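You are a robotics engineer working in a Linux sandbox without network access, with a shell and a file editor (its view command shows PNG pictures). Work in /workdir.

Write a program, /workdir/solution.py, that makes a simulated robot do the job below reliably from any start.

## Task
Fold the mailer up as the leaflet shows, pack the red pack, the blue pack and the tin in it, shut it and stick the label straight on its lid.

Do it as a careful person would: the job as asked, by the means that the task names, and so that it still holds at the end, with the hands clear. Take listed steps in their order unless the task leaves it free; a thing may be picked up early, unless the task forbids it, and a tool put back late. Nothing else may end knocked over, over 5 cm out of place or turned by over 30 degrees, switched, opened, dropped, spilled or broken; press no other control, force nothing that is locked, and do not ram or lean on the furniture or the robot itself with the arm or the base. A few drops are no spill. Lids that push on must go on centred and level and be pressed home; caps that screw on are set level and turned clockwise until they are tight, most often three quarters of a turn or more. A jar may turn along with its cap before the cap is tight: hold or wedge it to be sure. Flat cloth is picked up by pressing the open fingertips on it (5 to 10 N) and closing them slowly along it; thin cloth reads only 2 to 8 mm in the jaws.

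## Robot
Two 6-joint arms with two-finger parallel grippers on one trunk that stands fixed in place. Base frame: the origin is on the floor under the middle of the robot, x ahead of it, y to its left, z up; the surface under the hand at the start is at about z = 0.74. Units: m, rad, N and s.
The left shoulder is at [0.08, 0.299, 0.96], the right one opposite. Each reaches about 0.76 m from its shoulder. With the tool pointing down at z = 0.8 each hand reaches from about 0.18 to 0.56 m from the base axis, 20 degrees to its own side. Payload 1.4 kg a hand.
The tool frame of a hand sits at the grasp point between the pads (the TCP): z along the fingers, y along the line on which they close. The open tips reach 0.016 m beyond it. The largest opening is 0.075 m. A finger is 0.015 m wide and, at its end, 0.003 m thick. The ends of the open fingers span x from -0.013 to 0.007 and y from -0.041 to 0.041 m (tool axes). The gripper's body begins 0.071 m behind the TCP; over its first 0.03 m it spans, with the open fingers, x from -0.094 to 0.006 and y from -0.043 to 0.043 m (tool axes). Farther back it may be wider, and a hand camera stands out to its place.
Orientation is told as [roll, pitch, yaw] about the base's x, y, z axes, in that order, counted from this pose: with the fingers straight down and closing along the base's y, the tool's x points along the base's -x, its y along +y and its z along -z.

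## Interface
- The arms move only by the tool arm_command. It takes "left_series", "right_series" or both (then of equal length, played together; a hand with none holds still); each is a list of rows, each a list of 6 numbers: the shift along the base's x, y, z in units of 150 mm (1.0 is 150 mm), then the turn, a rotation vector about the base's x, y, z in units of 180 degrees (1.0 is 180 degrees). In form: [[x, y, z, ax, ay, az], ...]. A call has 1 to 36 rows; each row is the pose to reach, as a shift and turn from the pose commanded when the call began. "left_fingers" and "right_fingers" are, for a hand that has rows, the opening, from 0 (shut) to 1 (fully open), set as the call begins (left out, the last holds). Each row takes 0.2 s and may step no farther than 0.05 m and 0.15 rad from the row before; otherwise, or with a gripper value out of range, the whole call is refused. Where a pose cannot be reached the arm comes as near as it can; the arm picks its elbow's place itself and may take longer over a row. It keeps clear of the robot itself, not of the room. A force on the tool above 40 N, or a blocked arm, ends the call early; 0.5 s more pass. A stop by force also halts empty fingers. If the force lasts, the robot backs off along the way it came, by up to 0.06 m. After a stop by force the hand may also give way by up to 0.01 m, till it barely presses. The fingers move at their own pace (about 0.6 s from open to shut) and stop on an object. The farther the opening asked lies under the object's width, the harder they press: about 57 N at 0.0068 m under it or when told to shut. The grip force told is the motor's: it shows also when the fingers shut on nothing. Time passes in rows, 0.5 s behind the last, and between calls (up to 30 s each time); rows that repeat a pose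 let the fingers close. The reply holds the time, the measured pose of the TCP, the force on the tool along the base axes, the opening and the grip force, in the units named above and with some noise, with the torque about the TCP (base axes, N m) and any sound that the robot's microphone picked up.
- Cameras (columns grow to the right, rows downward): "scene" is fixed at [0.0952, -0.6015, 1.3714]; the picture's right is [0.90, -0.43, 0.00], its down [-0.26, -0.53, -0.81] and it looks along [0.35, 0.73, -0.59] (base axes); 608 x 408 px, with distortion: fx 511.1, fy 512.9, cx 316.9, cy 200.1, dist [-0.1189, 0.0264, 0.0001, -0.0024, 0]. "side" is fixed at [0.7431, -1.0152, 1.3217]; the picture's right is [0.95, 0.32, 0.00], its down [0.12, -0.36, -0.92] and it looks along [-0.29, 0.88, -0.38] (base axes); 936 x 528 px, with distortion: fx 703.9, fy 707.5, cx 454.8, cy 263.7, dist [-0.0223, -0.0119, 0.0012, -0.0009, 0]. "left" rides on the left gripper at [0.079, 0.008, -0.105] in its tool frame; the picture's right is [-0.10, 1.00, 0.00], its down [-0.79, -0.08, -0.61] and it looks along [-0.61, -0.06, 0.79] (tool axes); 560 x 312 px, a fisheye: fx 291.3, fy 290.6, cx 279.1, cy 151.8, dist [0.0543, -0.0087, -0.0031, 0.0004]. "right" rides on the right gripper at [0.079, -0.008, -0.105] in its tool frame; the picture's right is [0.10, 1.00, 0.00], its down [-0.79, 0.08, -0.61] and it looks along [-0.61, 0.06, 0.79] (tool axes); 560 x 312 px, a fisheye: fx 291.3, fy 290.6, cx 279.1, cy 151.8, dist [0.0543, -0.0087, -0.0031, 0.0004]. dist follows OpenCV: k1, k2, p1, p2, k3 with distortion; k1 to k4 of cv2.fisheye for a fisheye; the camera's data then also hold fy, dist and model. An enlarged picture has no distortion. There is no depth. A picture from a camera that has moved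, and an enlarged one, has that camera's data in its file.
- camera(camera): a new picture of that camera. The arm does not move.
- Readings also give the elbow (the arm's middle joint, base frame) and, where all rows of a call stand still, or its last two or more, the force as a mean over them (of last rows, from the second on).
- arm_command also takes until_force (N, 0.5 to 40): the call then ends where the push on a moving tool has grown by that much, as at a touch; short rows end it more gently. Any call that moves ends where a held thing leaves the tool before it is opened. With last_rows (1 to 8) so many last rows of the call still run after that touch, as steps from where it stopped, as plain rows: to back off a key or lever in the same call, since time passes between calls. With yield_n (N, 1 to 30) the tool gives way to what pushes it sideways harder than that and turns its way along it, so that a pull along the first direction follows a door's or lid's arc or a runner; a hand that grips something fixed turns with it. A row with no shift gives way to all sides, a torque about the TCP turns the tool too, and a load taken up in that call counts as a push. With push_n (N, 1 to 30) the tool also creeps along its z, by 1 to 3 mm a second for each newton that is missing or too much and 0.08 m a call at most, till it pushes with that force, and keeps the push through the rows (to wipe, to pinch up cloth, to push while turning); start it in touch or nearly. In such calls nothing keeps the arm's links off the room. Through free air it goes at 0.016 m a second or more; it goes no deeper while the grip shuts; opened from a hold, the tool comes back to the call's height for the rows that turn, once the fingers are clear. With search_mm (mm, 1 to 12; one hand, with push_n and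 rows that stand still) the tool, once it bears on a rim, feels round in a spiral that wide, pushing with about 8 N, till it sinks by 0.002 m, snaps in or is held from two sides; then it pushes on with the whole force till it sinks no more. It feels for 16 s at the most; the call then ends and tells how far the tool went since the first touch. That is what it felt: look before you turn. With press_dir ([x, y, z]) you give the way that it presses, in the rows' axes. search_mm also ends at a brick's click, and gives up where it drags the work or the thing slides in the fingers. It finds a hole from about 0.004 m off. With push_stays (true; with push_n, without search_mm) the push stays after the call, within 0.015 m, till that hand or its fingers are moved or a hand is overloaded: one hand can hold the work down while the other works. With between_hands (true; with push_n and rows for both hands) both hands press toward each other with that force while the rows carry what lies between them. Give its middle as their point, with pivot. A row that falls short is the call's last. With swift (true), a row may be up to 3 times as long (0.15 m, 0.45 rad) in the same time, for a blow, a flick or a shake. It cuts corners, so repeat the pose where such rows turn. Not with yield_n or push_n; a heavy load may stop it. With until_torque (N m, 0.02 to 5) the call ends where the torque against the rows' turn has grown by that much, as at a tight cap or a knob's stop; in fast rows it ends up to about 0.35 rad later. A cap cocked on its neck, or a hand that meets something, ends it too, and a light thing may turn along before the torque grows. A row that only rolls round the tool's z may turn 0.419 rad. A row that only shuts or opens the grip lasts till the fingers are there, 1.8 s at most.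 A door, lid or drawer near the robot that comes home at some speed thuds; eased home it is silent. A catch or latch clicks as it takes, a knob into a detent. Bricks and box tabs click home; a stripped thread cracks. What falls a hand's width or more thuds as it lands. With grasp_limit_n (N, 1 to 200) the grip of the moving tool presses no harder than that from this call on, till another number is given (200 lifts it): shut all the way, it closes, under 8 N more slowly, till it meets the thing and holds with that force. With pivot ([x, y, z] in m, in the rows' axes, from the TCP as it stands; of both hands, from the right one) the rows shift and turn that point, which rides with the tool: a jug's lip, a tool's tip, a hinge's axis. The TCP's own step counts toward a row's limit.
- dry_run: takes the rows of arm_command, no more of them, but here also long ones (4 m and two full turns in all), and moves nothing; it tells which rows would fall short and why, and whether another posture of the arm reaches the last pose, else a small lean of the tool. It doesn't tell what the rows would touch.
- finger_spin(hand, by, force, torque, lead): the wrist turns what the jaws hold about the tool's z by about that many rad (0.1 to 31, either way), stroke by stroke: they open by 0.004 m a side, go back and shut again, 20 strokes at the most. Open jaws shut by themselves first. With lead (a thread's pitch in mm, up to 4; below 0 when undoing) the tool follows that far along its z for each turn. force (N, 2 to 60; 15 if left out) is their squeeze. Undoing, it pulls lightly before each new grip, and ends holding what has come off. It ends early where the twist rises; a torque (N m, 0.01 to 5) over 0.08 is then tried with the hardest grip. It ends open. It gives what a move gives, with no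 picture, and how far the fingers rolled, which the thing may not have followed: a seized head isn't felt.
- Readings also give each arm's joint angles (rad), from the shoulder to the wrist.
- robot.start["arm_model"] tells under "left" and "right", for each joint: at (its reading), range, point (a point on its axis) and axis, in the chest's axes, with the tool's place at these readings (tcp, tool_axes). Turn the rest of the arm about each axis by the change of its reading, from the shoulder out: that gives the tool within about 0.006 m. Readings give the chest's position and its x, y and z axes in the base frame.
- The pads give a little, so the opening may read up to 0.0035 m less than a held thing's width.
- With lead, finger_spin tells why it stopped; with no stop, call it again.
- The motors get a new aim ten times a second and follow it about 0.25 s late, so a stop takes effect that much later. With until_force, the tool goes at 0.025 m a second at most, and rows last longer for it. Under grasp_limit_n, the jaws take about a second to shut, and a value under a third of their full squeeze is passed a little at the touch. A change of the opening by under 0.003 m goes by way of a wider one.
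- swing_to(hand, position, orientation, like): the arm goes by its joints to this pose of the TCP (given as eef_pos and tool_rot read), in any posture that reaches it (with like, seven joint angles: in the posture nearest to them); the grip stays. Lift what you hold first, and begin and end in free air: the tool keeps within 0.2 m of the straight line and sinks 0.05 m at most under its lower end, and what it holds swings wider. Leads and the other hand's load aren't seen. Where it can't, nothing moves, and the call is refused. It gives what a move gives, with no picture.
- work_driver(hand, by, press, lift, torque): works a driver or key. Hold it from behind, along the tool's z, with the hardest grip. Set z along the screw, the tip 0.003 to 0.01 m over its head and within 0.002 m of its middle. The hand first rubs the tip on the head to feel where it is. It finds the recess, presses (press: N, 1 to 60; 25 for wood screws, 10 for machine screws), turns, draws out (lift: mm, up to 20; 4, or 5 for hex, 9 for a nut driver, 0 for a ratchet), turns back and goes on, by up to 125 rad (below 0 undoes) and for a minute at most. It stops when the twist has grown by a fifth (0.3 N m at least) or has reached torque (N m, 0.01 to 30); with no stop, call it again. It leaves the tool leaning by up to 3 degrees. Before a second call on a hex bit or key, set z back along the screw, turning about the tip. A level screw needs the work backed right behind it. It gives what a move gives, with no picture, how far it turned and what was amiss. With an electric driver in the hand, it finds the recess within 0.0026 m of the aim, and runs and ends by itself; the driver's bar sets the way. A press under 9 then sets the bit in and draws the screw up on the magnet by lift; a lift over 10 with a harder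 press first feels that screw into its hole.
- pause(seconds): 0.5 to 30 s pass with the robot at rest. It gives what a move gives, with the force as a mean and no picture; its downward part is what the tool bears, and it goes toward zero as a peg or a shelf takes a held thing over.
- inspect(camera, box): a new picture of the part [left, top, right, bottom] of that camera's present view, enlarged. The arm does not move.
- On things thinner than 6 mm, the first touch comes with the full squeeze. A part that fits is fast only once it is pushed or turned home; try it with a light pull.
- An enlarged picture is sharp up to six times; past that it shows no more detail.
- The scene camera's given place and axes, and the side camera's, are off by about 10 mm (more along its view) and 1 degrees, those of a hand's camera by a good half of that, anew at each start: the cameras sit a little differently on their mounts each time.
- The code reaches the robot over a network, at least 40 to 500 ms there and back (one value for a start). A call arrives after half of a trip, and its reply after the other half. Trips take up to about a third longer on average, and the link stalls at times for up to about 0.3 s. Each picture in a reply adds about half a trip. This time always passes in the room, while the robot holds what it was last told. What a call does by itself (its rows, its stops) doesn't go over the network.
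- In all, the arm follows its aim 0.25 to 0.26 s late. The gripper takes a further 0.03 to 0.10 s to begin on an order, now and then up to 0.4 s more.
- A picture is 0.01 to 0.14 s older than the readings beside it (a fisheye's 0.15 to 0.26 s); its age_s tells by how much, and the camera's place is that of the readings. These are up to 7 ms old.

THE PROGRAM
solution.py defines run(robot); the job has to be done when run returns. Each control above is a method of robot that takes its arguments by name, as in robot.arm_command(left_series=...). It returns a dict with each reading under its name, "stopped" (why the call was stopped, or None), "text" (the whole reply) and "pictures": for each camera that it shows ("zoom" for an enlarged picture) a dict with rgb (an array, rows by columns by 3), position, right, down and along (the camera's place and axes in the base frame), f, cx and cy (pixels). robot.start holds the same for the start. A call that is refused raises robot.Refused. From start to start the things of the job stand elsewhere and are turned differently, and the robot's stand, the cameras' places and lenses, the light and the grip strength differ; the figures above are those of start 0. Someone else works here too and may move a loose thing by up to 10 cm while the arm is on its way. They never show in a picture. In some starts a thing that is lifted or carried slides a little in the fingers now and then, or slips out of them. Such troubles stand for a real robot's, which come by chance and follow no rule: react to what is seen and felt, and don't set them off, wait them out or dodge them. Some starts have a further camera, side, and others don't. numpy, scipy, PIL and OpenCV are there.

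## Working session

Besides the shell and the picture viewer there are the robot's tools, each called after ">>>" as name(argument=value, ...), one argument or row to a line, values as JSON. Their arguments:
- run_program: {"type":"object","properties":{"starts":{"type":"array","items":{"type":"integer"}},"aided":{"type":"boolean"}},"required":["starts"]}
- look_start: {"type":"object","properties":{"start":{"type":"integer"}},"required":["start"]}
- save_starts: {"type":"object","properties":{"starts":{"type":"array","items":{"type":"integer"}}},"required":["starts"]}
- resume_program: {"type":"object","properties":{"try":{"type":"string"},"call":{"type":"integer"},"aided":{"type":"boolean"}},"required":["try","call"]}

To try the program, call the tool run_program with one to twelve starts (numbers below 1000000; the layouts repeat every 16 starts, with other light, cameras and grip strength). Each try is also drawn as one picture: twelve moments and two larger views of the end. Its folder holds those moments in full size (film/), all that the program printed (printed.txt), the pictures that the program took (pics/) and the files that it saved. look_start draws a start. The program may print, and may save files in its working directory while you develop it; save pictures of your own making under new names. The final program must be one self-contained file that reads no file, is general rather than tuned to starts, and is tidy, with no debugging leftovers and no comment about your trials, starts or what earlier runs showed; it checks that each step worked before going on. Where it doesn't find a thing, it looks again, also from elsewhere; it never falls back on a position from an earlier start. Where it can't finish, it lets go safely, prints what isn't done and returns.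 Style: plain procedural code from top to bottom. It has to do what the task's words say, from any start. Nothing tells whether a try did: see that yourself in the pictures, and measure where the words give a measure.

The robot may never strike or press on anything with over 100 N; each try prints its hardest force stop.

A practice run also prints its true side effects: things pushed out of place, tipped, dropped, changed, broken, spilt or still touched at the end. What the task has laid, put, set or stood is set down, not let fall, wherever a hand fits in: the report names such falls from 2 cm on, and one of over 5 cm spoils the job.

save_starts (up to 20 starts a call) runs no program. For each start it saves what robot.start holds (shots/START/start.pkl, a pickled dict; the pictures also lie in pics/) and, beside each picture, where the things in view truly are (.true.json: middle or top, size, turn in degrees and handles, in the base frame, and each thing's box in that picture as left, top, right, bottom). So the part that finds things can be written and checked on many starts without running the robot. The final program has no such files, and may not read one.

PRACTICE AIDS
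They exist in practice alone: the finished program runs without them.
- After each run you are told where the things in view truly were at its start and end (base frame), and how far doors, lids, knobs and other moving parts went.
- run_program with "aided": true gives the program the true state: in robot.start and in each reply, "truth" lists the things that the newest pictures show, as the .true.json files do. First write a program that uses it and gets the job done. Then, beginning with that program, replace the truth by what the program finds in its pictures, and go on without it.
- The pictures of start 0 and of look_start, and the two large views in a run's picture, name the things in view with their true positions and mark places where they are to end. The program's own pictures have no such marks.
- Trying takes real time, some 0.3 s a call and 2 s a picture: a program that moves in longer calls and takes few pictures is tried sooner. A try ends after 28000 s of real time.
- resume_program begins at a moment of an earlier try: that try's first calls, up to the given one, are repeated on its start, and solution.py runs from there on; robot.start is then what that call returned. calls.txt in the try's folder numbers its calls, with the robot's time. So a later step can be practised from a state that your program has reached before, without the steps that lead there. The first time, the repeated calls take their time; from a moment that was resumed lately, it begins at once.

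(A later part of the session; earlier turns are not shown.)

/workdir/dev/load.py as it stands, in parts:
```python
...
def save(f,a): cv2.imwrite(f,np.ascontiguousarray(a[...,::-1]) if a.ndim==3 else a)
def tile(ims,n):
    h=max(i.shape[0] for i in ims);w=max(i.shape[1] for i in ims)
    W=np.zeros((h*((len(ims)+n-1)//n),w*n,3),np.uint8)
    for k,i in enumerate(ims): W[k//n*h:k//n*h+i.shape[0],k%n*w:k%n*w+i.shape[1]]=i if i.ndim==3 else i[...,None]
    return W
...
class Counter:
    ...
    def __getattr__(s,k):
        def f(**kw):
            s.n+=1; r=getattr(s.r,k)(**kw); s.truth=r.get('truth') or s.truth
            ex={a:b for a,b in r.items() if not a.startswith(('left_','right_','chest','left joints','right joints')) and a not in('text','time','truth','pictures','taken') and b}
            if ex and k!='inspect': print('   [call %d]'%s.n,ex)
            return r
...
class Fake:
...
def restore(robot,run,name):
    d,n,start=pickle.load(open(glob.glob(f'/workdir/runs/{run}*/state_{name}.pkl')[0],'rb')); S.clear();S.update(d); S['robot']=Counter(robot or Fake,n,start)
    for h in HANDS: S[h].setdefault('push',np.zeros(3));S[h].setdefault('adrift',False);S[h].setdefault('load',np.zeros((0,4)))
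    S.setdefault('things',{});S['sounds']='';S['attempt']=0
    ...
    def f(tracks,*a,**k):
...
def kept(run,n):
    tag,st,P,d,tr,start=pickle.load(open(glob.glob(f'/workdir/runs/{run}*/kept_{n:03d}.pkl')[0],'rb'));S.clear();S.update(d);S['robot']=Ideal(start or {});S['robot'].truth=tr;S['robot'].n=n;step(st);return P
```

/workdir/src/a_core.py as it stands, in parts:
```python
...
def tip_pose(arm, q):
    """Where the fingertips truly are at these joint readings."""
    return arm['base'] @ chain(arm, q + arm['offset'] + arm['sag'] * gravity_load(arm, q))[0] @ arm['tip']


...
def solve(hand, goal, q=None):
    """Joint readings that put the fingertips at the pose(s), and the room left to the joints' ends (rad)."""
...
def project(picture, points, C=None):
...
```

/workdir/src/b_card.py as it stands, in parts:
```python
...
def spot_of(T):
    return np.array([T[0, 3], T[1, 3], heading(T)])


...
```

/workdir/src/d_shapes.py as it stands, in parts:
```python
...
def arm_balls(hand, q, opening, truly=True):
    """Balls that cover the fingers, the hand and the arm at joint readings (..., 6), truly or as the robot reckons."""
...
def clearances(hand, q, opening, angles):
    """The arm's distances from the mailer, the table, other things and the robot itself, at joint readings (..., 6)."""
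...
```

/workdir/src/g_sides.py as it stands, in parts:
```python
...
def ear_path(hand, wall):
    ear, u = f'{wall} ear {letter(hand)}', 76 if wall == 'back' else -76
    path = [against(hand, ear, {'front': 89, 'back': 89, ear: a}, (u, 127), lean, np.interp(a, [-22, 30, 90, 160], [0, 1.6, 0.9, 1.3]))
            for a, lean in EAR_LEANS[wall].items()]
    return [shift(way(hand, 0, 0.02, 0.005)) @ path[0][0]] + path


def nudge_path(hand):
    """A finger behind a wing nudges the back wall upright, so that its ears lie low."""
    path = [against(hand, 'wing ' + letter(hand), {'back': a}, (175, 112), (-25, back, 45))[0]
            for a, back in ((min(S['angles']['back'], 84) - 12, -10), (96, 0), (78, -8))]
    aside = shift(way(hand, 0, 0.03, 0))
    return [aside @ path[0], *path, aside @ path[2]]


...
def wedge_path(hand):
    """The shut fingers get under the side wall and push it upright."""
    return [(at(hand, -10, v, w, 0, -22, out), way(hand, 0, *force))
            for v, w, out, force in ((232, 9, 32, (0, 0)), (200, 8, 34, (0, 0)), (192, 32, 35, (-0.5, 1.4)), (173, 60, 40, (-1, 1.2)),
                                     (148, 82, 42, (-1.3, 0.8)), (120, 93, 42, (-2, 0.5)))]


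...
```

```bash
cd /workdir; for s in 16 24; do echo == $s; ./log 400 075_start$s | grep -v "^ \(steer\|roll\|hold\|engaged\|ear\|before\|wedged\|pinch \|go \|set down\|packed\|pried\|turned\|over\)" | cut -c1-170; done
```

```text
== 16
210 202 205 246 196 211 160 151 266 225 159 185 172 167 192 229 arms rms 0.87
Trouble:the tin was not found
 at survey call 69 l at [-41.2 230.2 197.5] aim [-41 230 199] F [3 1 0] r at [83.8 -172.1 198 ] aim [83 -172 199] F [-1 -1 -0]
 box d(-1 -1 0.8) {}
150 183 236 216 202 155 151 199 258 171 171 184 205 200 186 211 arms rms 0.84
MARK survey call 124 t=221.1 real=344
gauge [0.1 0.86 -1.26]
 seen tin [0.2 9.8 1.3]
 seen red pack [-22.1 -49.8 -16.7]
 seen blue pack [12.3 2.5 -5.4]
 seen label [-2.2 4.9 1.3]
edge 0.18500000000000003 foot 0.6700000000000006
MARK survey call 124 t=221.1 real=344
 round left 12 [35.13 -1.42 -12.26] [35 12.5 0 ]
 seen blue pack [1.3 -1.6 0 ]
 aside blue pack [0.44 0.4 ]
OBS 148 round err [-0.8 0.3 0.7] 0.98 
 seen red pack [-3.4 -3.1 -0.3]
 aside red pack [0.63 0.41]
OBS 172 round err [-1 -0.5 0.5] 0.98 
OBS 186 round err [-0.9 -0.3 0.7] 0.98 
 plan back plan left -6 [36 12 -2] [35 12 -6] [37 12 0] [37 10 -12]
 pressed l at [-26.3 46.1 45.4] aim [-25 45 42] F [0 0 12]r at [25.8 -115.5 29.2] aim [31 -122 22] F [0 1 8] box d(-20 0 2.7) z745 tilt 3 {back:145 lid:17 beL:-21 beR:-14
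OBS 229 back carry err [-0.5 1.1 0.2] 0.99 backEL=-2/nan back=85/83 backER=-2/-2
MARK raise_wall_back call 229 t=436.3 real=763
 plan front plan left 11 [36 10 -11] [37 10 12] [37 10 12] [37 10 12]
OBS 266 front carry err [-0.8 1.4 0.6] 0.99 backEL=-3/-2 back=81/78 backER=-4/-2 frontEL=-2/-2 front=81/81 frontER=-0/-1
MARK raise_wall_front call 266 t=521.1 real=956
 plan side hold left 19 [37 9 13] [35 15 18]
OBS 275 take err [0.9 1.8 0.6] 0.98 backEL=-3/-2 back=81/78 backER=-4/nan frontEL=-2/-2 front=90/90 frontER=-1/-1
OBS 288 nudge err [0.6 1.1 0.5] 0.98 backEL=-2/-2 back=90/86 backER=92/nan frontEL=-2/-2 front=90/90 frontER=92/90
MARK earsR call 288 t=580.2 real=1108
 pinched 9.7 r at [-7.4 -89.4 23.8] aim [-10 -92 14] F [-2 0 12] box d(-1 3 1.2) {top R:70 inner R:109}
 pinched 9.1 r at [-13.2 -90.9 20.2] aim [-10 -92 14] F [-0 1 8] box d(-0 2 1.2) {top R:71 inner R:110}
 [call 301] LEFT
 [call 302] LEFT
 pinched 9.5 r at [-11.9 -91 10.4] aim [-10 -92 14] F [0 2 3] box d(-1 1 1.0) {top R:77 inner R:103}
 pinched 9.1 r at [-12.8 -91.9 20 ] aim [-10 -92 14] F [-2 -1 8] box d(-1 1 1.0) {top R:78 inner R:102}
 [call 307] {heard:click click}
 pinched 9.4 r at [-12.1 -92.2 17.6] aim [-10 -92 14] F [-1 1 8] box d(-1 1 1.0) {inner R:100}
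OBS 321 side roll err [0.4 0.5 0.9] 0.98 backEL=-3/-2 back=89/86 backER=90/nan frontEL=-3/-2 front=90/90 frontER=90/nan outerR=93/nan topR=90/81 innerR=90/nan
MARK close_side_right call 321 t=637.1 real=1268
 plan side hold right 18 [35 15 18] [43 10 18]
OBS 331 take err [0 1 0.6] 0.98 backEL=-4/nan back=89/86 frontEL=-2/nan
 [call 339] {stopped:stopped in row 19 (left hand):the arm was blocked; the commanded pose is now the measured one stops so far:1 stopped in row 19 (left hand):the arm wa
Trouble:stopped in row 19 (left hand):the arm was blocked; the commanded pose is now the measured one
 at nudge call 339 l at [64.8 169.3 147.9] aim [65 169 148] F [1 1 -1] r at [-56.1 -45.5 25.3] aim [-56 -45 25] F [0 1 1]
 box d(-2 -1 0.7) {front:91 back:86 lid:4 feL:91 wing L:-1 }
 [call 341] {stops so far:1}
 [call 342] {stops so far:1}
 [call 343] {stops so far:1}
 [call 344] {stops so far:1}
 [call 345] {stops so far:1}
 [call 346] {stops so far:1}
 [call 347] {stops so far:1}
 [call 348] {stops so far:1}
 [call 349] {stops so far:1}
OBS 352 nudge err [0.1 0.3 0.7] 0.98 backEL=93/90 back=89/86 frontEL=92/91
 plan side hold right 20 [43 10 18] [43 10 18]
 [call 353] {stops so far:1}
 [call 354] {stops so far:1}
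 [call 355] {stops so far:1}
 [call 356] {stops so far:1}
 [call 357] {stops so far:1}
 [call 358] {stops so far:1}
OBS 360 take err [-0.7 1.3 1.1] 0.98 backEL=93/nan back=89/86 frontEL=92/91
 [call 361] {stops so far:1}
 [call 362] {stops so far:1}
 [call 363] {stops so far:1}
 [call 364] {stops so far:1}
OBS 366 nudge err [-0.5 1.7 1.1] 0.98 backEL=93/nan back=93/88 frontEL=92/nan
MARK earsL call 366 t=733.9 real=1501
 [call 367] {stopped:stopped in row 17 (left hand):the arm was blocked; the commanded pose is now the measured one stops so far:2 stopped in row 17 (left hand):the arm wa
Trouble:stopped in row 17 (left hand):the arm was blocked; the commanded pose is now the measured one
 at side wedge call 367 l at [-4.7 226.9 14 ] aim [-5 227 14] F [0 -0 -0] r at [-57.2 -44.2 26.4] aim [-57 -44 26] F [-0 1 2]
 box d(-2 -0 0.6) {front:90 back:88 top L:1 inner L:1 }
 [call 369] {stops so far:2}
 [call 370] {stops so far:2}
 [call 371] {stops so far:2}
 [call 372] {stopped:stopped in row 3 (left hand):the arm was blocked; the commanded pose is now the measured one stops so far:3 stopped in row 3 (left hand):the arm was 
 [call 373] {stops so far:3}
 [call 374] {stops so far:3}
 [call 375] {stops so far:3}
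 [call 376] {stops so far:3}
 [call 377] {stops so far:3}
 [call 378] {stops so far:3}
 [call 379] {stops so far:3}
 [call 380] {stops so far:3}
OBS 383 side wedge err [0.7 0.6 1.4] 0.98 backEL=92/90 back=92/88 frontEL=92/91
 plan side hold right 20 [43 10 19] [43 10 18]
 [call 384] {stops so far:3}
 [call 385] {stops so far:3}
 [call 386] {stops so far:3}
 [call 387] {stops so far:3}
 [call 388] {stops so far:3}
 [call 389] {stops so far:3}
OBS 391 take err [-0.4 2 0.3] 0.98 backEL=92/nan back=92/88 frontEL=92/nan
 [call 392] {stops so far:3}
 [call 393] {stops so far:3}
 [call 394] {stops so far:3}
 [call 395] {stops so far:3}
OBS 397 nudge err [-0.5 1.9 0.3] 0.99 backEL=92/nan back=93/88 frontEL=92/nan
MARK earsL call 397 t=787.8 real=1582
 [call 398] {stops so far:3}
 [call 399] {stops so far:3}
 [call 400] {stops so far:3}
 [call 401] {stops so far:3}
 [call 402] {stops so far:3}
 [call 403] {stops so far:3}
 [call 404] {stops so far:3}
 [call 405] {stops so far:3}
 [call 406] {heard:click click stops so far:3}
 pinched 9.6 l at [-7.4 90 21 ] aim [-10 92 14] F [-1 0 10] box d(-2 -2 0.2) {inner L:100}
 [call 407] {stops so far:3}
 [call 408] {stops so far:3}
 [call 409] {stops so far:3}
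 [call 410] {stops so far:3}
 [call 411] {stops so far:3}
 [call 412] {stops so far:3}
 [call 413] {stops so far:3}
 [call 414] {stops so far:3}
 [call 415] {stops so far:3}
OBS 418 side roll err [0.8 1 1 ] 0.99 backEL=90/nan back=91/92 frontEL=90/nan outerL=92/90 topL=90/82 innerL=90/98
MARK close_side_left call 418 t=825.9 real=1634
 [call 419] {stops so far:3}
 [call 420] {stops so far:3}
 [call 421] {stops so far:3}
 seen red pack [2.9 -4.8 0.5]
 [call 423] {stops so far:3}
 [call 424] {stops so far:3}
 [call 425] {stops so far:3}
 [call 426] {stops so far:3}
Trouble:the left hand has no free way to [0.45 0.05 0.83]
 at pack call 426 l at [282 221.5 46.4] aim [282 221 50] F [2 -0 -1] r at [-271.5 -405.6 217.8] aim [-270 -407 218] F [1 0 1]
 box d(-3 1 0.0) {back:88 wing L:1}
 [call 428] {stops so far:3}
 [call 429] {stops so far:3}
 [call 430] {stops so far:3}
 [call 431] {stops so far:3}
 [call 432] {stops so far:3}
 [call 433] {stops so far:3}
 [call 434] {stops so far:3}
 [call 435] {stops so far:3}
OBS 438 pack err [-0.1 1.3 0.9] 0.98 back=91/88
 [call 439] {stops so far:3}
 [call 440] {stops so far:3}
 [call 441] {stops so far:3}
 seen red pack [2.5 -3.4 0.5]
 [call 443] {stops so far:3}
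 [call 444] {stops so far:3}
 [call 445] {stops so far:3}
 [call 446] {stops so far:3}
Trouble:the left hand has no free way to [0.45 0.05 0.83]
 at pack call 446 l at [281.1 220.6 45.4] aim [282 220 50] F [-1 -0 -1] r at [-271 -408 218.8] aim [-269 -407 218] F [2 -0 1]
 box d(-2 0 0.1) {back:88 wing L:1}
 [call 448] {stops so far:3}
 [call 449] {stops so far:3}
 [call 450] {stops so far:3}
 [call 451] {stops so far:3}
 [call 452] {stops so far:3}
 [call 453] {stops so far:3}
 [call 454] {stops so far:3}
 [call 455] {stops so far:3}
OBS 458 pack err [0 1.4 0.9] 0.98 back=91/92
 [call 459] {stops so far:3}
 roomiest pack left -10
 roomiest aside left -8
 [call 460] {stops so far:3}
 [call 461] {stops so far:3}
 seen red pack [3 -6.3 1.2]
 [call 463] {stops so far:3}
 [call 464] {stops so far:3}
 seen red pack [1 -5 0.5]
 [call 466] {stops so far:3}
 [call 467] {stops so far:3}
 [call 468] {stops so far:3}
 [call 469] {stops so far:3}
 aside red pack [0.6 0.4]
 [call 470] {stops so far:3}
 [call 471] {stops so far:3}
 [call 472] {stops so far:3}
 [call 473] {stops so far:3}
 [call 474] {stops so far:3}
 [call 475] {stops so far:3}
 seen red pack [2.8 -4.1 0.8]
 [call 477] {stops so far:3}
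 [call 478] {stops so far:3}
 [call 479] {stops so far:3}
 [call 480] {stops so far:3}
 [call 481] {stops so far:3}
 [call 482] {stops so far:3}
 [call 483] {stops so far:3}
 [call 484] {stops so far:3}
 [call 485] {stops so far:3}
 [call 486] {stops so far:3}
 [call 487] {stops so far:3}
 [call 488] {stops so far:3}
 [call 489] {stops so far:3}
 [call 490] {stops so far:3}
 [call 491] {stops so far:3}
 [call 492] {stops so far:3}
 seen blue pack [3.3 -0.5 -0.2]
 [call 494] {stops so far:3}
 [call 495] {stops so far:3}
 [call 496] {stops so far:3}
 [call 497] {stops so far:3}
 [call 498] {stops so far:3}
 [call 499] {stops so far:3}
 [call 500] {stops so far:3}
 [call 501] {stops so far:3}
 [call 502] {stops so far:3}
 [call 503] {stops so far:3}
 [call 504] {stops so far:3}
 [call 505] {stops so far:3}
 [call 506] {stops so far:3}
 [call 507] {stops so far:3}
 [call 508] {stops so far:3}
 [call 509] {stops so far:3}
 [call 510] {stops so far:3}
 seen tin [-1.7 0.2 1.3]
 [call 512] {stops so far:3}
 [call 513] {stops so far:3}
 [call 514] {stops so far:3}
 [call 515] {stops so far:3}
 [call 516] {stopped:stopped in row 7 (left hand):the force on the tool passed its limit at 40 N (the readings are from after the stop); the commanded pose is now the mea
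Trouble:stopped in row 7 (left hand):the force on the tool passed its limit at 40 N (the readings are from after the stop); the commanded pose is now the measured one
 at pack call 516 l at [87.1 285.9 176.3] aim [87 286 176] F [-1 -0 0] r at [-271.8 -406.8 216.3] aim [-272 -407 216] F [-0 -0 0]
 box d(-5 -11 -0.9) { wing L:1 back:88 front:91}
 tight:survey l/room=0 aside l/room=0 back first l/room=0 back first l/tin=-4
07:02
== 24
146 141 234 169 211 187 209 185 237 209 165 160 196 231 191 223 arms rms 0.86
MARK survey call 53 t=93.6 real=134
gauge [12.42 4.39 1.15]
 seen tin [9.3 4.1 -1.1]
 seen red pack [5.3 31.1 10.7]
 seen blue pack [3.5 -6.8 5.4]
 seen label [-2 0.8 1.9]
edge 0.28000000000000014 foot 0.7750000000000006
MARK survey call 53 t=93.6 real=134
 round left 29 [47.87 -1.84 141.15] [36.5 5 0 ]
OBS 67 round err [1.6 -0.1 -0 ] 0.98 
OBS 81 round err [1.3 0.3 -0.5] 0.98 
OBS 95 round err [1.2 1.4 -0.7] 0.97 
OBS 109 round err [0.9 0.7 -0.5] 0.98 
 plan back plan left 4 [37 5 4] [37 5 0] [37 5 0] [39 2 -6]
 seen red pack [1.8 -1.8 -2.1]
 seen red pack [2.8 -2.5 -0.3]
 aside red pack [0.52 0.4 ]
 pressed l at [-27.6 44.9 43.6] aim [-25 45 42] F [1 2 11]r at [28.1 -118.2 26.1] aim [32 -122 22] F [2 1 7] box d(-5 1 -0.6) z744 tilt 3 {back:145 lid:19 beL:-22 beR:-15
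OBS 163 back carry err [0.9 1.6 -0.7] 0.98 backEL=-3/nan back=87/83 backER=-3/-2
MARK raise_wall_back call 163 t=303.1 real=553
 plan front plan left 18 [38 3 -7] [39 2 6] [37 5 0] [37 5 0]
 [call 186] {left hand out of reach approached as far as the arm can:"row 1 (row 1:the arm cant take that pose from this posture; short by 0.0 m and 0.07 rad)"}
OBS 200 front carry err [1.3 2.3 -0.1] 0.98 backEL=-4/nan back=84/80 backER=-5/-2 frontEL=-2/-2 front=81/81 frontER=-1/nan
MARK raise_wall_front call 200 t=386.6 real=723
 plan side hold left 20 [36 5 0] [37 5 0]
OBS 208 take err [2.3 4.6 -0.5] 0.98 backEL=-2/-2 back=83/79 backER=-4/nan frontEL=-4/-2 front=88/90 frontER=-2/nan
OBS 221 nudge err [2.2 4.2 -1.4] 0.98 backEL=-1/-2 back=94/86 backER=92/nan frontEL=-3/-2 front=90/91 frontER=92/nan
MARK earsR call 221 t=443.0 real=867
 pinched 8.2 r at [-16.6 -98.4 5.4] aim [-10 -92 14] F [-1 0 1] box d(9 -2 -3.9) {top R:29 inner R:-1}
 pinched 8.3 r at [-17.4 -99.5 5.2] aim [-10 -92 14] F [1 2 2] box d(9 -2 -3.9) {top R:29 inner R:-1}
 pinched 10.2 r at [-18.1 -100.1 4.8] aim [-10 -92 14] F [-0 -1 1] box d(9 -2 -3.9) {top R:29 inner R:-1}
 pinched 6.6 r at [-17.3 -99.3 4.4] aim [-10 -92 14] F [-1 0 2] box d(9 -2 -3.9) {top R:29 inner R:-1}
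 pinched 9.0 r at [-16.6 -99.4 4.8] aim [-10 -92 14] F [0 1 1] box d(9 -2 -3.9) {top R:29 inner R:-1}
 pinched 6.1 r at [-16.3 -98.3 5.6] aim [-10 -92 14] F [1 1 1] box d(9 -2 -3.9) {top R:29 inner R:-1}
 pinched 8.0 r at [-16.8 -99.6 5.1] aim [-10 -92 14] F [-0 -0 1] box d(9 -3 -3.6) {top R:29 inner R:-1}
OBS 254 side roll err [3.4 -9.2 -0.5] 0.96 backEL=-16/nan back=90/76 backER=88/43 frontEL=-3/-2 front=80/81 frontER=91/27 outerR=8/nan topR=76/29 innerR=86/-1
Trouble:the right wall did not lock
 at side roll call 254 l at [-61.4 179.4 200.2] aim [-62 179 198] F [-0 0 -1] r at [64.2 -153.4 196.8] aim [64 -153 198] F [-2 -1 -1]
 box d(10 8 -0.6) {lid:6 feL:-2 inner L:1 feR:27 beR:43 top R:29 wing R:18 back:76 front:81}
OBS 259 side roll err [1.9 -7.2 -0.7] 0.96 backEL=-13/nan back=84/76 backER=84/43 frontEL=-4/-2 front=82/81 frontER=90/27 outerR=-16/0 topR=1/29 innerR=93/-1
 plan side hold left 20 [36 5 -5] [37 5 0]
OBS 268 take err [5.1 -13.1 -3.4] 0.96 backEL=-5/-2 back=85/76 backER=84/nan frontEL=-5/-2 front=91/90 frontER=89/26 outerR=-14/nan topR=-12/nan innerR=87/nan
OBS 274 nudge err [5.2 -6.4 -3 ] 0.97 backEL=-3/-2 back=88/78 backER=84/nan frontEL=-2/-2 front=86/90 frontER=89/26 outerR=-3/nan topR=-30/nan innerR=75/nan
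MARK earsR call 274 t=531.9 real=1085
 pinched 7.8 r at [-16.6 -100.1 5.7] aim [-10 -92 14] F [1 1 1] box d(7 7 -3.8) {top R:30 inner R:0}
 pinched 7.7 r at [-16.3 -100.5 5.3] aim [-10 -92 14] F [0 1 1] box d(7 7 -3.8) {top R:30 inner R:0}
 pinched 9.1 r at [-16.4 -100.3 5.4] aim [-10 -92 14] F [-0 0 1] box d(7 7 -3.8) {top R:30 inner R:0}
 pinched 6.4 r at [-16 -100.5 4.2] aim [-10 -92 14] F [-2 -0 1] box d(7 7 -3.8) {top R:30 inner R:0}
 pinched 8.8 r at [-16.8 -99.2 4.7] aim [-10 -92 14] F [0 -0 2] box d(7 7 -3.8) {top R:30 inner R:0}
 pinched 5.6 r at [-17.2 -101.3 5.3] aim [-10 -92 14] F [0 -0 1] box d(7 7 -3.8) {top R:30 inner R:0}
 pinched 9.1 r at [-17 -100 6.7] aim [-10 -92 14] F [-0 -1 0] box d(7 7 -3.8) {top R:30 inner R:0}
OBS 307 side roll err [1.5 -1.8 -0.3] 0.97 backEL=-9/nan back=73/66 backER=70/43 frontEL=-3/-2 front=84/81 frontER=28/nan outerR=-12/nan topR=77/30 innerR=90/0
Trouble:the right wall did not lock
 at side roll call 307 l at [-71.4 155.6 201 ] aim [-72 156 198] F [-0 -1 -2] r at [83.3 -164.2 196.6] aim [81 -164 198] F [-1 -0 -0]
 box d(13 2 -0.8) {lid:6 feL:-2 top L:1 inner L:1 beR:43 top R:30 wing R:19 back:66 front:81}
OBS 312 side roll err [1.6 4.4 -0.1] 0.97 backEL=-6/nan back=72/66 backER=59/43 frontEL=-5/-2 front=83/81 frontER=21/26 outerR=6/0 topR=-62/30 innerR=84/0
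 plan side hold left 16 [36 6 -9] [37 7 0]
OBS 321 take err [3.1 2.3 -0.9] 0.97 backEL=-4/-2 back=76/68 backER=58/nan frontEL=-4/-2 front=91/90 frontER=24/26 outerR=7/nan topR=-61/nan innerR=81/nan
OBS 334 nudge err [1.7 0.4 -0.4] 0.98 backEL=-1/-2 back=93/86 backER=92/nan frontEL=-4/-2 front=92/91 frontER=92/nan outerR=8/nan topR=-59/nan innerR=78/nan
MARK earsR call 334 t=649.5 real=1379
 pinched 11.4 r at [-18.3 -128.6 36.1] aim [-10 -92 14] F [-5 -9 24] box d(5 -2 -3.3) {top R:53 inner R:-1}
 pinched 14.2 r at [-15.8 -132.1 30.9] aim [-10 -92 14] F [-2 -7 20] box d(4 -2 -2.7) {top R:63 inner R:1}
 [call 347] LEFT
 pinched 12.2 r at [-14.5 -129.3 33.7] aim [-10 -92 14] F [-4 -9 21] box d(4 -1 -2.1) {top R:64 inner R:-1}
 pinched 7.2 r at [-12.1 -116.7 43.4] aim [-10 -92 14] F [-4 -6 26] box d(2 -0 -1.3) {top R:41 inner R:-1}
 pinched 12.0 r at [-11.8 -131.3 32.3] aim [-10 -92 14] F [-1 -7 20] box d(2 -0 -1.1) {top R:69 inner R:-1}
 pinched 7.8 r at [-12.5 -123.4 40.5] aim [-10 -92 14] F [-6 -10 25] box d(2 -0 -0.9) {top R:52 inner R:-4}
 pinched 12.6 r at [-11.3 -132.2 30.8] aim [-10 -92 14] F [-2 -7 18] box d(2 -0 -0.9) {top R:71 inner R:0}
OBS 370 side roll err [4.3 1.6 -1.9] 0.96 backEL=-9/nan back=81/74 backER=91/86 frontEL=-6/-2 front=82/82 frontER=89/nan outerR=31/nan topR=89/40 innerR=116/1
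Trouble:the right wall did not lock
 at side roll call 370 l at [-72.9 105.2 199.6] aim [-74 105 198] F [0 -1 -1] r at [78.9 -213.8 197.7] aim [79 -214 198] F [-1 -1 -1]
 box d(11 -1 0.7) {front:82 lid:5 feL:-2 beR:86 top R:40 inner R:1 wing R:19 back:74}
OBS 376 side roll err [2.7 2.2 -1 ] 0.97 backEL=-11/nan back=81/78 backER=91/86 frontEL=-6/-2 front=83/82 frontER=89/nan outerR=31/nan topR=86/40 innerR=120/1
 plan side hold left 16 [36 13 -9] [37 10 6]
 seen blue pack [3 3 -0.7]
 aside blue pack [0.67 0.4 ]
OBS 395 take err [3.7 -0.8 -0.9] 0.98 backEL=-11/-2 back=85/74 backER=91/nan frontEL=-6/-2 front=90/90 frontER=89/89 outerR=33/nan topR=86/nan innerR=121/1
OBS 401 nudge err [3.3 3.2 -1.1] 0.97 backEL=-12/-2 back=91/86 backER=91/nan frontEL=-6/-2 front=89/90 frontER=89/89 outerR=30/nan topR=87/nan innerR=123/nan
MARK earsR call 401 t=768.9 real=1594
Trouble:the right wall did not roll over
 at side roll call 409 l at [-60.2 46.4 23.9] aim [-57 44 27] F [-2 6 12] r at [-11.1 -73.7 53.9] aim [-10 -86 19] F [-5 -4 18]
 box d(10 -3 -0.3) {front:91 back:69 feL:-2 outer L:1 feR:134 beR:115 outer R:92 top R:15 wing R:48}
MARK back_off call 416 t=798.2 real=1634
Not done:lock the right side lock the left side pack the wares fold the left wing fold the right wing shut the lid stick the label on press the label down
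 tight:round r/feeder=5 back first l/blue pack=4 ber/partner=1
07:02
```

```bash
cd /workdir; sed -i "s/a not in('text','time','truth','pictures','taken') and b/a not in('text','time','truth','pictures','taken','stops so far') and not a.startswith('stopped in') and b/" dev/load.py; ./log 400 075_start24 | grep -A7 "MARK earsR" | grep -v "pinched\|MARK" | cut -c1-150 | head -30; echo; ./log 400 075_start16 | grep -v "stops so" | grep -A6 "MARK ears" | grep "wedge\|roll" | cut -c1-150; python3 - <<'E'
import cv2,numpy as np
a=cv2.imread('/workdir/runs/075_start16/myfilm0.jpg');print(a.shape);cv2.imwrite('/workdir/tmp/a.jpg',cv2.resize(a,None,fx=.7,fy=.7,interpolation=cv2.INTER_AREA))
E
```

```text
 before wedge r at [-12.2 -204.9 2.8] aim [-10 -200 8] F [-1 -1 2] box d(9 -1 -3.9) {outer R:3 top R:8 inner R:7}
 wedged r at [-9.7 -112.9 99.3] aim [-10 -120 93] F [-0 -1 -1] box d(9 -1 -3.9) {outer R:0 top R:29 inner R:-1}
 roll r at [-19.4 -97.6 43.2] aim [-10 -93 53] F [-1 -1 0] box d(9 -2 -3.9) {outer R:0 top R:29 inner R:-1 back:82}
 roll r at [-17.9 -94 29.2] aim [-10 -86 40] F [-1 -2 1] box d(9 -2 -3.9) {outer R:0 top R:29 inner R:-1 back:77}
 roll r at [-12.1 -91.1 15 ] aim [-10 -86 19] F [-0 -1 1] box d(9 -2 -3.9) {back:76 outer R:0 top R:29 inner R:-1}
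--
 before wedge r at [-10 -199.4 7.1] aim [-10 -200 8] F [-0 -0 0] box d(7 7 -4.1) {outer R:0 top R:29 inner R:0}
 wedged r at [-10.3 -112.5 99.7] aim [-10 -120 93] F [-0 -0 -2] box d(7 7 -4.1) {outer R:0 top R:30 inner R:0}
 roll r at [-20.7 -97.2 40.4] aim [-10 -93 53] F [-0 -1 0] box d(7 7 -4.1) {back:78 outer R:0 top R:30 inner R:0}
 roll r at [-17.8 -94.3 30.5] aim [-10 -86 40] F [-1 -2 0] box d(7 7 -4.1) {back:78 outer R:0 top R:30 inner R:0}
 roll r at [-13.3 -102.1 15.4] aim [-10 -86 19] F [-1 -3 1] box d(7 7 -4.1) {back:72 outer R:0 top R:30 inner R:0}
--
 before wedge r at [-9.7 -200.4 5.6] aim [-10 -200 8] F [-1 -1 1] box d(5 -3 -4.1) {outer R:1 top R:28 inner R:0}
 wedged r at [-8.4 -126.4 89.3] aim [-10 -120 93] F [-2 -6 -1] box d(5 -3 -4.1) {outer R:38 top R:64 inner R:9}
 roll r at [-15.8 -115.7 36 ] aim [-10 -93 53] F [-2 -3 1] box d(5 -2 -3.6) {outer R:26 top R:44 inner R:2 back:74}
 roll r at [-17.6 -115.8 29.4] aim [-10 -86 40] F [0 -3 8] box d(5 -2 -3.6) {outer R:36 top R:51 inner R:-1 back:74}
 roll r at [-16.5 -112.5 34.9] aim [-10 -86 19] F [-1 -0 18] box d(5 -3 -3.9) {outer R:48 top R:54 inner R:-8 back:74}
--
 before wedge r at [-9.8 -200.5 7.2] aim [-10 -200 8] F [-1 -0 1] box d(10 -2 -0.3) {outer R:30 top R:39 inner R:1}
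 wedged r at [-8.5 -123.6 92.1] aim [-10 -120 93] F [-0 -4 -2] box d(10 -2 -0.3) {outer R:52 top R:47 inner R:2}
 roll r at [-12 -78.9 49.4] aim [-10 -93 43] F [-2 -0 4] box d(10 -2 -0.3) {outer R:88 top R:78 inner R:10 back:70}
 roll r at [-12.3 -73.1 55 ] aim [-10 -86 40] F [-3 -3 9] box d(10 -3 -0.3) {back:71 outer R:91 top R:67 inner R:25}
 roll r at [-11.1 -73.7 53.9] aim [-10 -86 19] F [-5 -4 18] box d(10 -3 -0.3) {back:69 outer R:92 top R:15 inner R:91}
Trouble:the right wall did not roll over
 at side roll call 409 l at [-60.2 46.4 23.9] aim [-57 44 27] F [-2 6 12] r at [-11.1 -73.7 53.9] aim [-10 -86 19] F [-5 -4 18]

 before wedge r at [-11 -205.4 3.8] aim [-10 -200 8] F [1 -2 1] box d(-2 4 0.8) {outer R:7 top R:4 inner R:4}
 wedged r at [-11.9 -114.7 96 ] aim [-10 -120 93] F [-0 -1 -1] box d(-1 3 1.0) {outer R:74 top R:7 inner R:6}
 roll r at [-13.6 -82.3 51.9] aim [-10 -93 53] F [-1 0 2] box d(-1 3 1.0) {top R:71 inner R:13 back:85}
 roll r at [-13.4 -76.1 46.8] aim [-10 -86 40] F [-3 -2 5] box d(-1 3 1.0) {back:88 inner R:16}
 roll r at [-9 -83.2 21.6] aim [-10 -86 19] F [-2 0 2] box d(-1 3 1.0) {back:87 outer R:89 top R:98 inner R:54}
 at side wedge call 367 l at [-4.7 226.9 14 ] aim [-5 227 14] F [0 -0 -0] r at [-57.2 -44.2 26.4] aim [-57 -44 26] F [-0 1 2]
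OBS 383 side wedge err [0.7 0.6 1.4] 0.98 backEL=92/90 back=92/88 frontEL=92/91
 before wedge l at [-10.7 206.3 4.2] aim [-10 200 8] F [1 2 1] box d(-2 -3 0.4) {outer L:7 top L:4 inner L:4}
 wedged l at [-10.6 116.5 95.1] aim [-10 120 93] F [-1 1 -2] box d(-2 -3 0.4) {outer L:72 top L:7 inner L:6}
 roll l at [-12.1 87.2 53.3] aim [-10 93 53] F [-2 -0 3] box d(-2 -3 0.4) {top L:69 inner L:12 back:88}
 roll l at [-11 83.2 40.9] aim [-10 86 40] F [-2 1 4] box d(-2 -3 0.4) {outer L:85 inner L:42 back:88}
 roll l at [-8.2 79.4 21.7] aim [-10 86 19] F [-1 -0 3] box d(-2 -2 0.2) {outer L:89 top L:98 inner L:50 back:88}
(808, 1800, 3)
```

View /workdir/runs/075_start16/film.png

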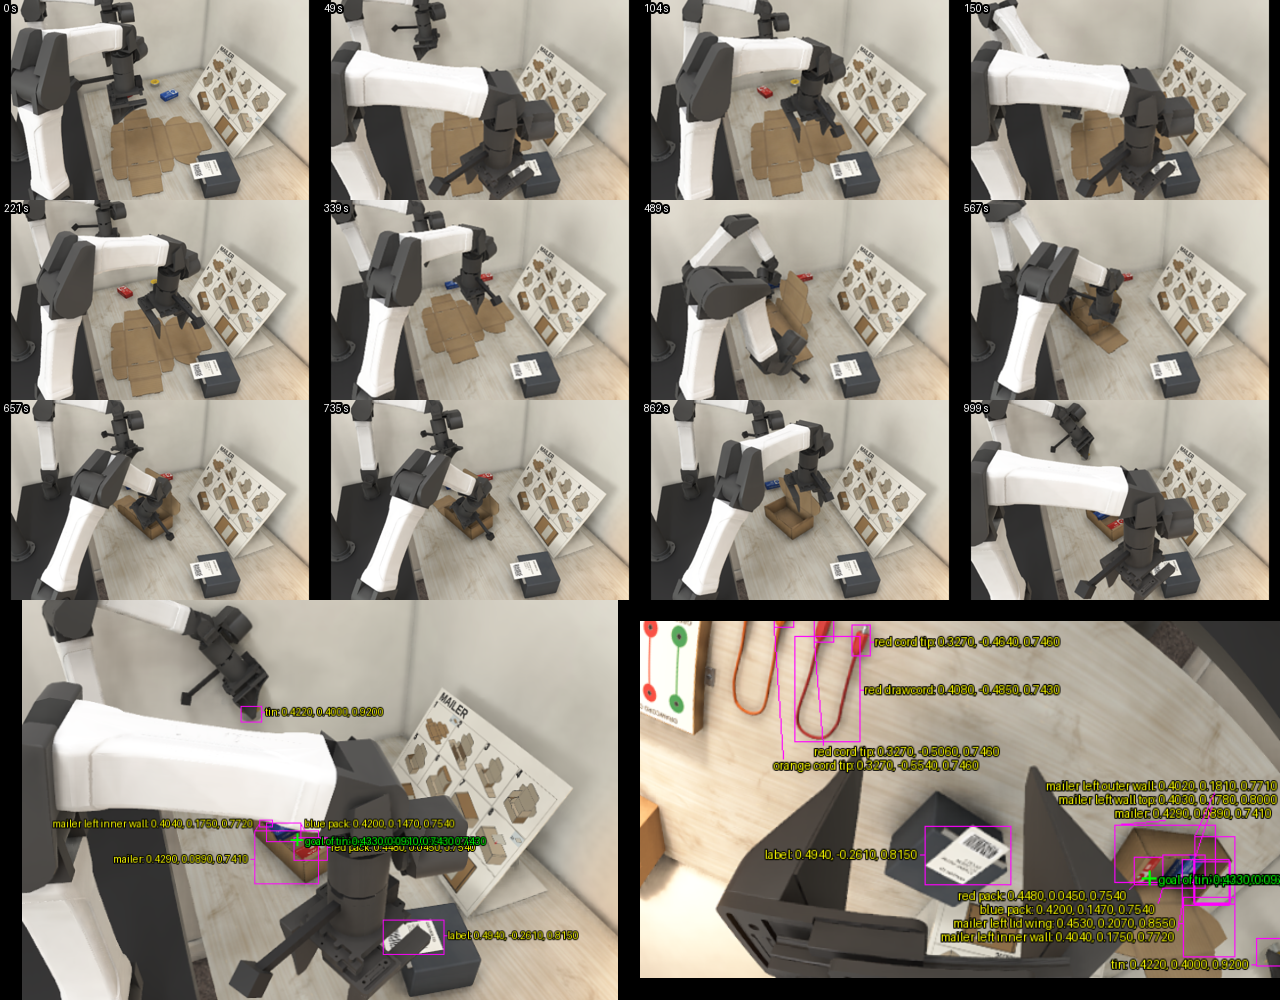

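```bash
cd /workdir; grep -E "^ *(338|339|367|372|515|516)[^0-9]" runs/075_start16/calls.txt | cut -c1-260; cat > tmp/a1.py <<'E'
exec(open('/workdir/dev/load.py').read())
kept('075_start16',366);
restore(None,'075_start16','earsL');B=S['box'];A=dict(S['angles'])
kept('075_start16',366);S['angles']=A
def send(c,**k):
    q=np.array(c['left']);m,r=arm_balls('left',q,0);cl=clearances('left',q,0,S['angles'])
    for i in range(len(q)): print(i,np.degrees(q[i]).round(),(app(inv(S['box']),tip_pose(S['left'],q[i])[:3,3])*1000).round(),'ymax %.3f'%(m[i,:,1]+r).max(),len(r)-(m[i,:,1]+r).argmax(),{k[:3]:round(v[i]*1000) for k,v in cl.items()})
go('left',wedge_path('left')[0][0],0)
print({k:spot_of(v[0]) for k,v in S['things'].items()})
E
python3 tmp/a1.py | sed "s/  */ /g; s/'//g"
```

```text
338 686.0 s arm_command
339 690.9 s arm_command
367 739.5 s arm_command
372 745.5 s arm_command
515 995.6 s arm_command
516 998.8 s arm_command
0 [ 3. 13. 101. 62. 77. -50.] [ 11. 182. 170.] ymax 0.391 18 {mai: 55, bod: 57, tab: 170, thi: 94, ped: 180, par: 145}
1 [ -0. 14. 106. 54. 75. -44.] [ 16. 188. 142.] ymax 0.394 18 {mai: 44, bod: 47, tab: 142, thi: 91, ped: 152, par: 154}
2 [ -4. 16. 112. 45. 72. -37.] [ 19. 195. 114.] ymax 0.394 18 {mai: 40, bod: 40, tab: 113, thi: 91, ped: 122, par: 160}
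3 [ -8. 17. 118. 35. 69. -29.] [ 19. 202. 85.] ymax 0.391 18 {mai: 37, bod: 37, tab: 85, thi: 93, ped: 95, par: 173}
4 [-11. 18. 125. 26. 66. -21.] [ 17. 210. 60.] ymax 0.407 15 {mai: 41, bod: 41, tab: 59, thi: 76, ped: 72, par: 190}
5 [-15. 20. 131. 16. 64. -13.] [ 11. 217. 39.] ymax 0.422 15 {mai: 36, bod: 63, tab: 39, thi: 63, ped: 55, par: 206}
6 [-19. 21. 136. 8. 61. -6.] [ 4. 223. 24.] ymax 0.437 17 {mai: 21, bod: 51, tab: 23, thi: 48, ped: 41, par: 218}
7 [-22. 22. 141. 0. 59. -0.] [ -4. 227. 14.] ymax 0.447 17 {mai: 14, bod: 44, tab: 13, thi: 38, ped: 29, par: 226}
8 [-24. 23. 145. -6. 57. 5.] [-10. 230. 9.] ymax 0.453 17 {mai: 11, bod: 40, tab: 8, thi: 32, ped: 20, par: 232}
9 [-26. 23. 147. -10. 56. 8.] [-15. 232. 6.] ymax 0.457 17 {mai: 11, bod: 38, tab: 5, thi: 28, ped: 14, par: 236}
{wall: array([0.5 , 0.98, 0. ]), tin: array([0.52, 0.29, 0. ]), feeder: array([ 0.52, -0.27, -14. ]), leaflet: array([0.87, 0.1 , 0. ]), blue pack: array([0.45, 0.39, 0. ]), red pack: array([ 0.64, 0.38, 32.47])}
```

View /workdir/tmp/a.jpg

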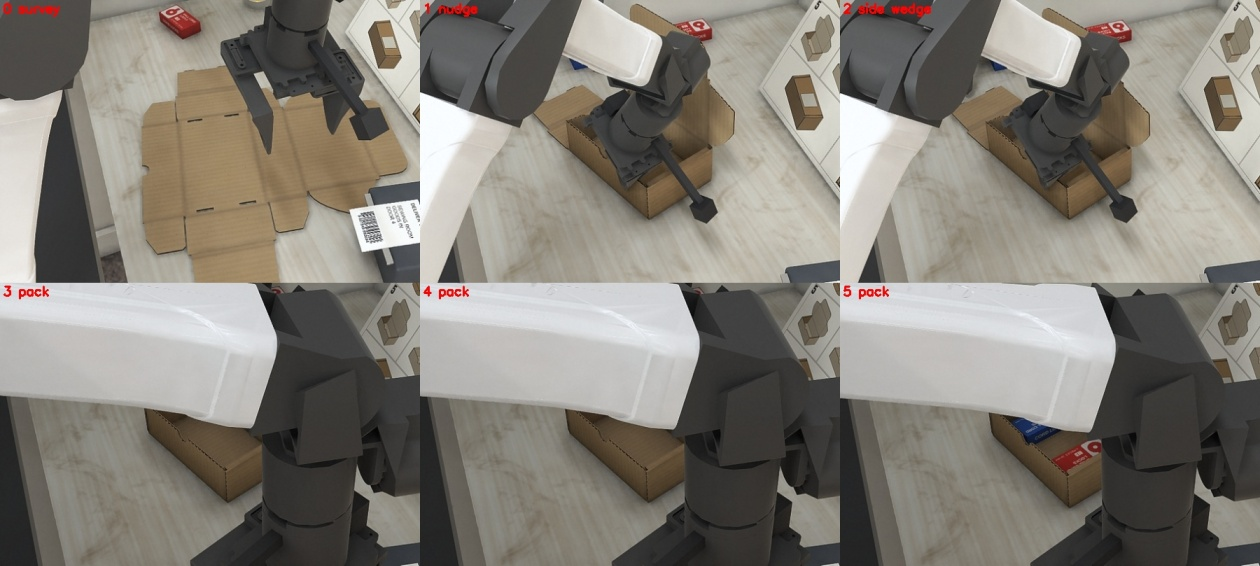

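```bash
cd /workdir; grep -v "stops so far': 3}\|stops so far': 2}\|stops so far': 1}" runs/075_start16/printed.txt | grep -n "go left\|go right\|Trouble\|set down\|packed" | sed "s/  */ /g; s/array//g" | cut -c1-200; cat > tmp/a1.py <<'E'
exec(open('/workdir/dev/load.py').read())
P=kept('075_start16',352)
for T in nudge_path('left')[:3]+[p[0] for p in ear_path('left','back')[1:4]]:
    q,_=solve('left',T);m,r=arm_balls('left',q,0);i=(m[:,1]+r).argmax();print((app(inv(S['box']),T[:3,3])*1000).round(),np.degrees(q).round(),m[i].round(3),r[i],len(r)-i)
ims=[]
for n in (421,492,510):
  import glob
fs=sorted(glob.glob('/workdir/runs/075_start16/kept_*'));print([f[-7:-4] for f in fs])
E
python3 tmp/a1.py | sed "s/  */ /g; s/'//g"
```

```text
2:Trouble: the tin was not found
17: set down 41.9 l at [ 7.3 423.3 21.7] aim [ -0. 419. 9.] F [-0. 0. 6.] box d(-0 -1 1.3) z741 tilt 0 {}
24: set down 41.6 l at [247.6 326.2 10.3] aim [246. 335. 9.] F [-1. -1. 1.] box d(-2 -1 1.1) z742 tilt 0 {}
82:Trouble: stopped in row 19 (left hand): the arm was blocked; the commanded pose is now the measured one
92:Trouble: stopped in row 17 (left hand): the arm was blocked; the commanded pose is now the measured one
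111: go left 4 -21
112:Trouble: the left hand has no free way to [0.45 0.05 0.83]
115: set down 41.6 l at [281.5 221.8 10.7] aim [282. 221. 9.] F [ 1. -1. 1.] box d(-3 1 0.0) z741 tilt 0 {}
118: go left 4 -21
119:Trouble: the left hand has no free way to [0.45 0.05 0.83]
122: set down 41.6 l at [281.2 220. 10.7] aim [282. 220. 9.] F [-2. 0. 3.] box d(-2 0 0.1) z741 tilt 0 {}
129: set down 41.6 l at [255.4 228.3 10.8] aim [257. 227. 9.] F [ 0. -0. 2.] box d(-2 0 0.1) z741 tilt 0 {}
131: go left 3 -13
132: set down 41.6 l at [ 0.6 -51.7 16.1] aim [ 1. -53. 15.] F [ 2. -1. 0.] box d(-2 0 0.1) z741 tilt 0 {}
133: packed [('red pack', ([ 4., -51., 13.]), 0, 0), ('blue pack', ([115., 275., 10.]), -18, 0), ('tin', ([146., 153., 9.]), 35, 0)]
135: set down 41.6 l at [ 0.5 53.1 16.3] aim [ 1. 53. 15.] F [-1. 2. 4.] box d(-3 -1 0.1) z741 tilt 0 {}
136: packed [('red pack', ([ 3., -50., 13.]), 0, 0), ('blue pack', ([ 8., 54., 13.]), 1, 0), ('tin', ([146., 153., 9.]), 35, 0)]
138: go left 4 -13
140:Trouble: stopped in row 7 (left hand): the force on the tool passed its limit at 40 N (the readings are from after the stop); the commanded pose is now the measured one
[100. 142. 111.] [-13. 31. 101. 30. 46. -7.] [0.42 0.38 1.07] 0.054 15
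[100. 112. 111.] [ -9. 32. 101. 26. 47. -1.] [0.43 0.35 1.06] 0.054 15
[ 52. 112. 119.] [ -8. 31. 100. 40. 44. -9.] [0.43 0.34 1.07] 0.054 15
[ 77. 122. 19.] [ -9. 45. 100. 27. 54. 15.] [0.45 0.35 0.98] 0.054 15
[ 46. 126. 20.] [-10. 45. 103. 29. 48. 10.] [0.44 0.36 0.97] 0.054 15
[ 30. 115. 20.] [ -7. 33. 129. -5. 54. 25.] [0.35 0.33 0.97] 0.054 15
[053, 124, 127, 148, 151, 172, 186, 229, 266, 275, 288, 321, 331, 352, 360, 366, 383, 391, 397, 418, 422, 438, 442, 458, 462, 465, 476, 493, 511]
```

```bash
cd /workdir; cat > tmp/a1.py <<'E'
exec(open('/workdir/dev/load.py').read())
ims=[]
for run,n in (('075_start16',124),('075_start16',275),('075_start16',366),('075_start24',208)):
    p=kept(run,n)[-1];k=1.5;im=cv2.resize(p['rgb'],None,fx=k,fy=k)
    p['pose']=S['fixed']['scene']
    for h in HANDS:
        m,r=arm_balls(h,p['joints'][h],p['widths'][h])
        for j in range(len(r)-26,len(r)):
            d=app(inv(p['pose']),m[j])[2];cv2.circle(im,np.int32(project(p,m[j])*k).tolist(),int(r[j]/d*p['f']*k),(255,0,0) if len(r)-j==16 else (0,255,0),1)
    for y,c in((.45,(255,0,255)),(.485,(0,0,255))):
        cv2.polylines(im,[np.int32(project(p,np.array([[x,y,.74] for x in np.arange(.2,1,.05)]))*k)],False,c,1)
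    ims.append(im)
save('tmp/a.jpg',tile(ims,2))
E
python3 tmp/a1.py
```

```text
(no output)
```

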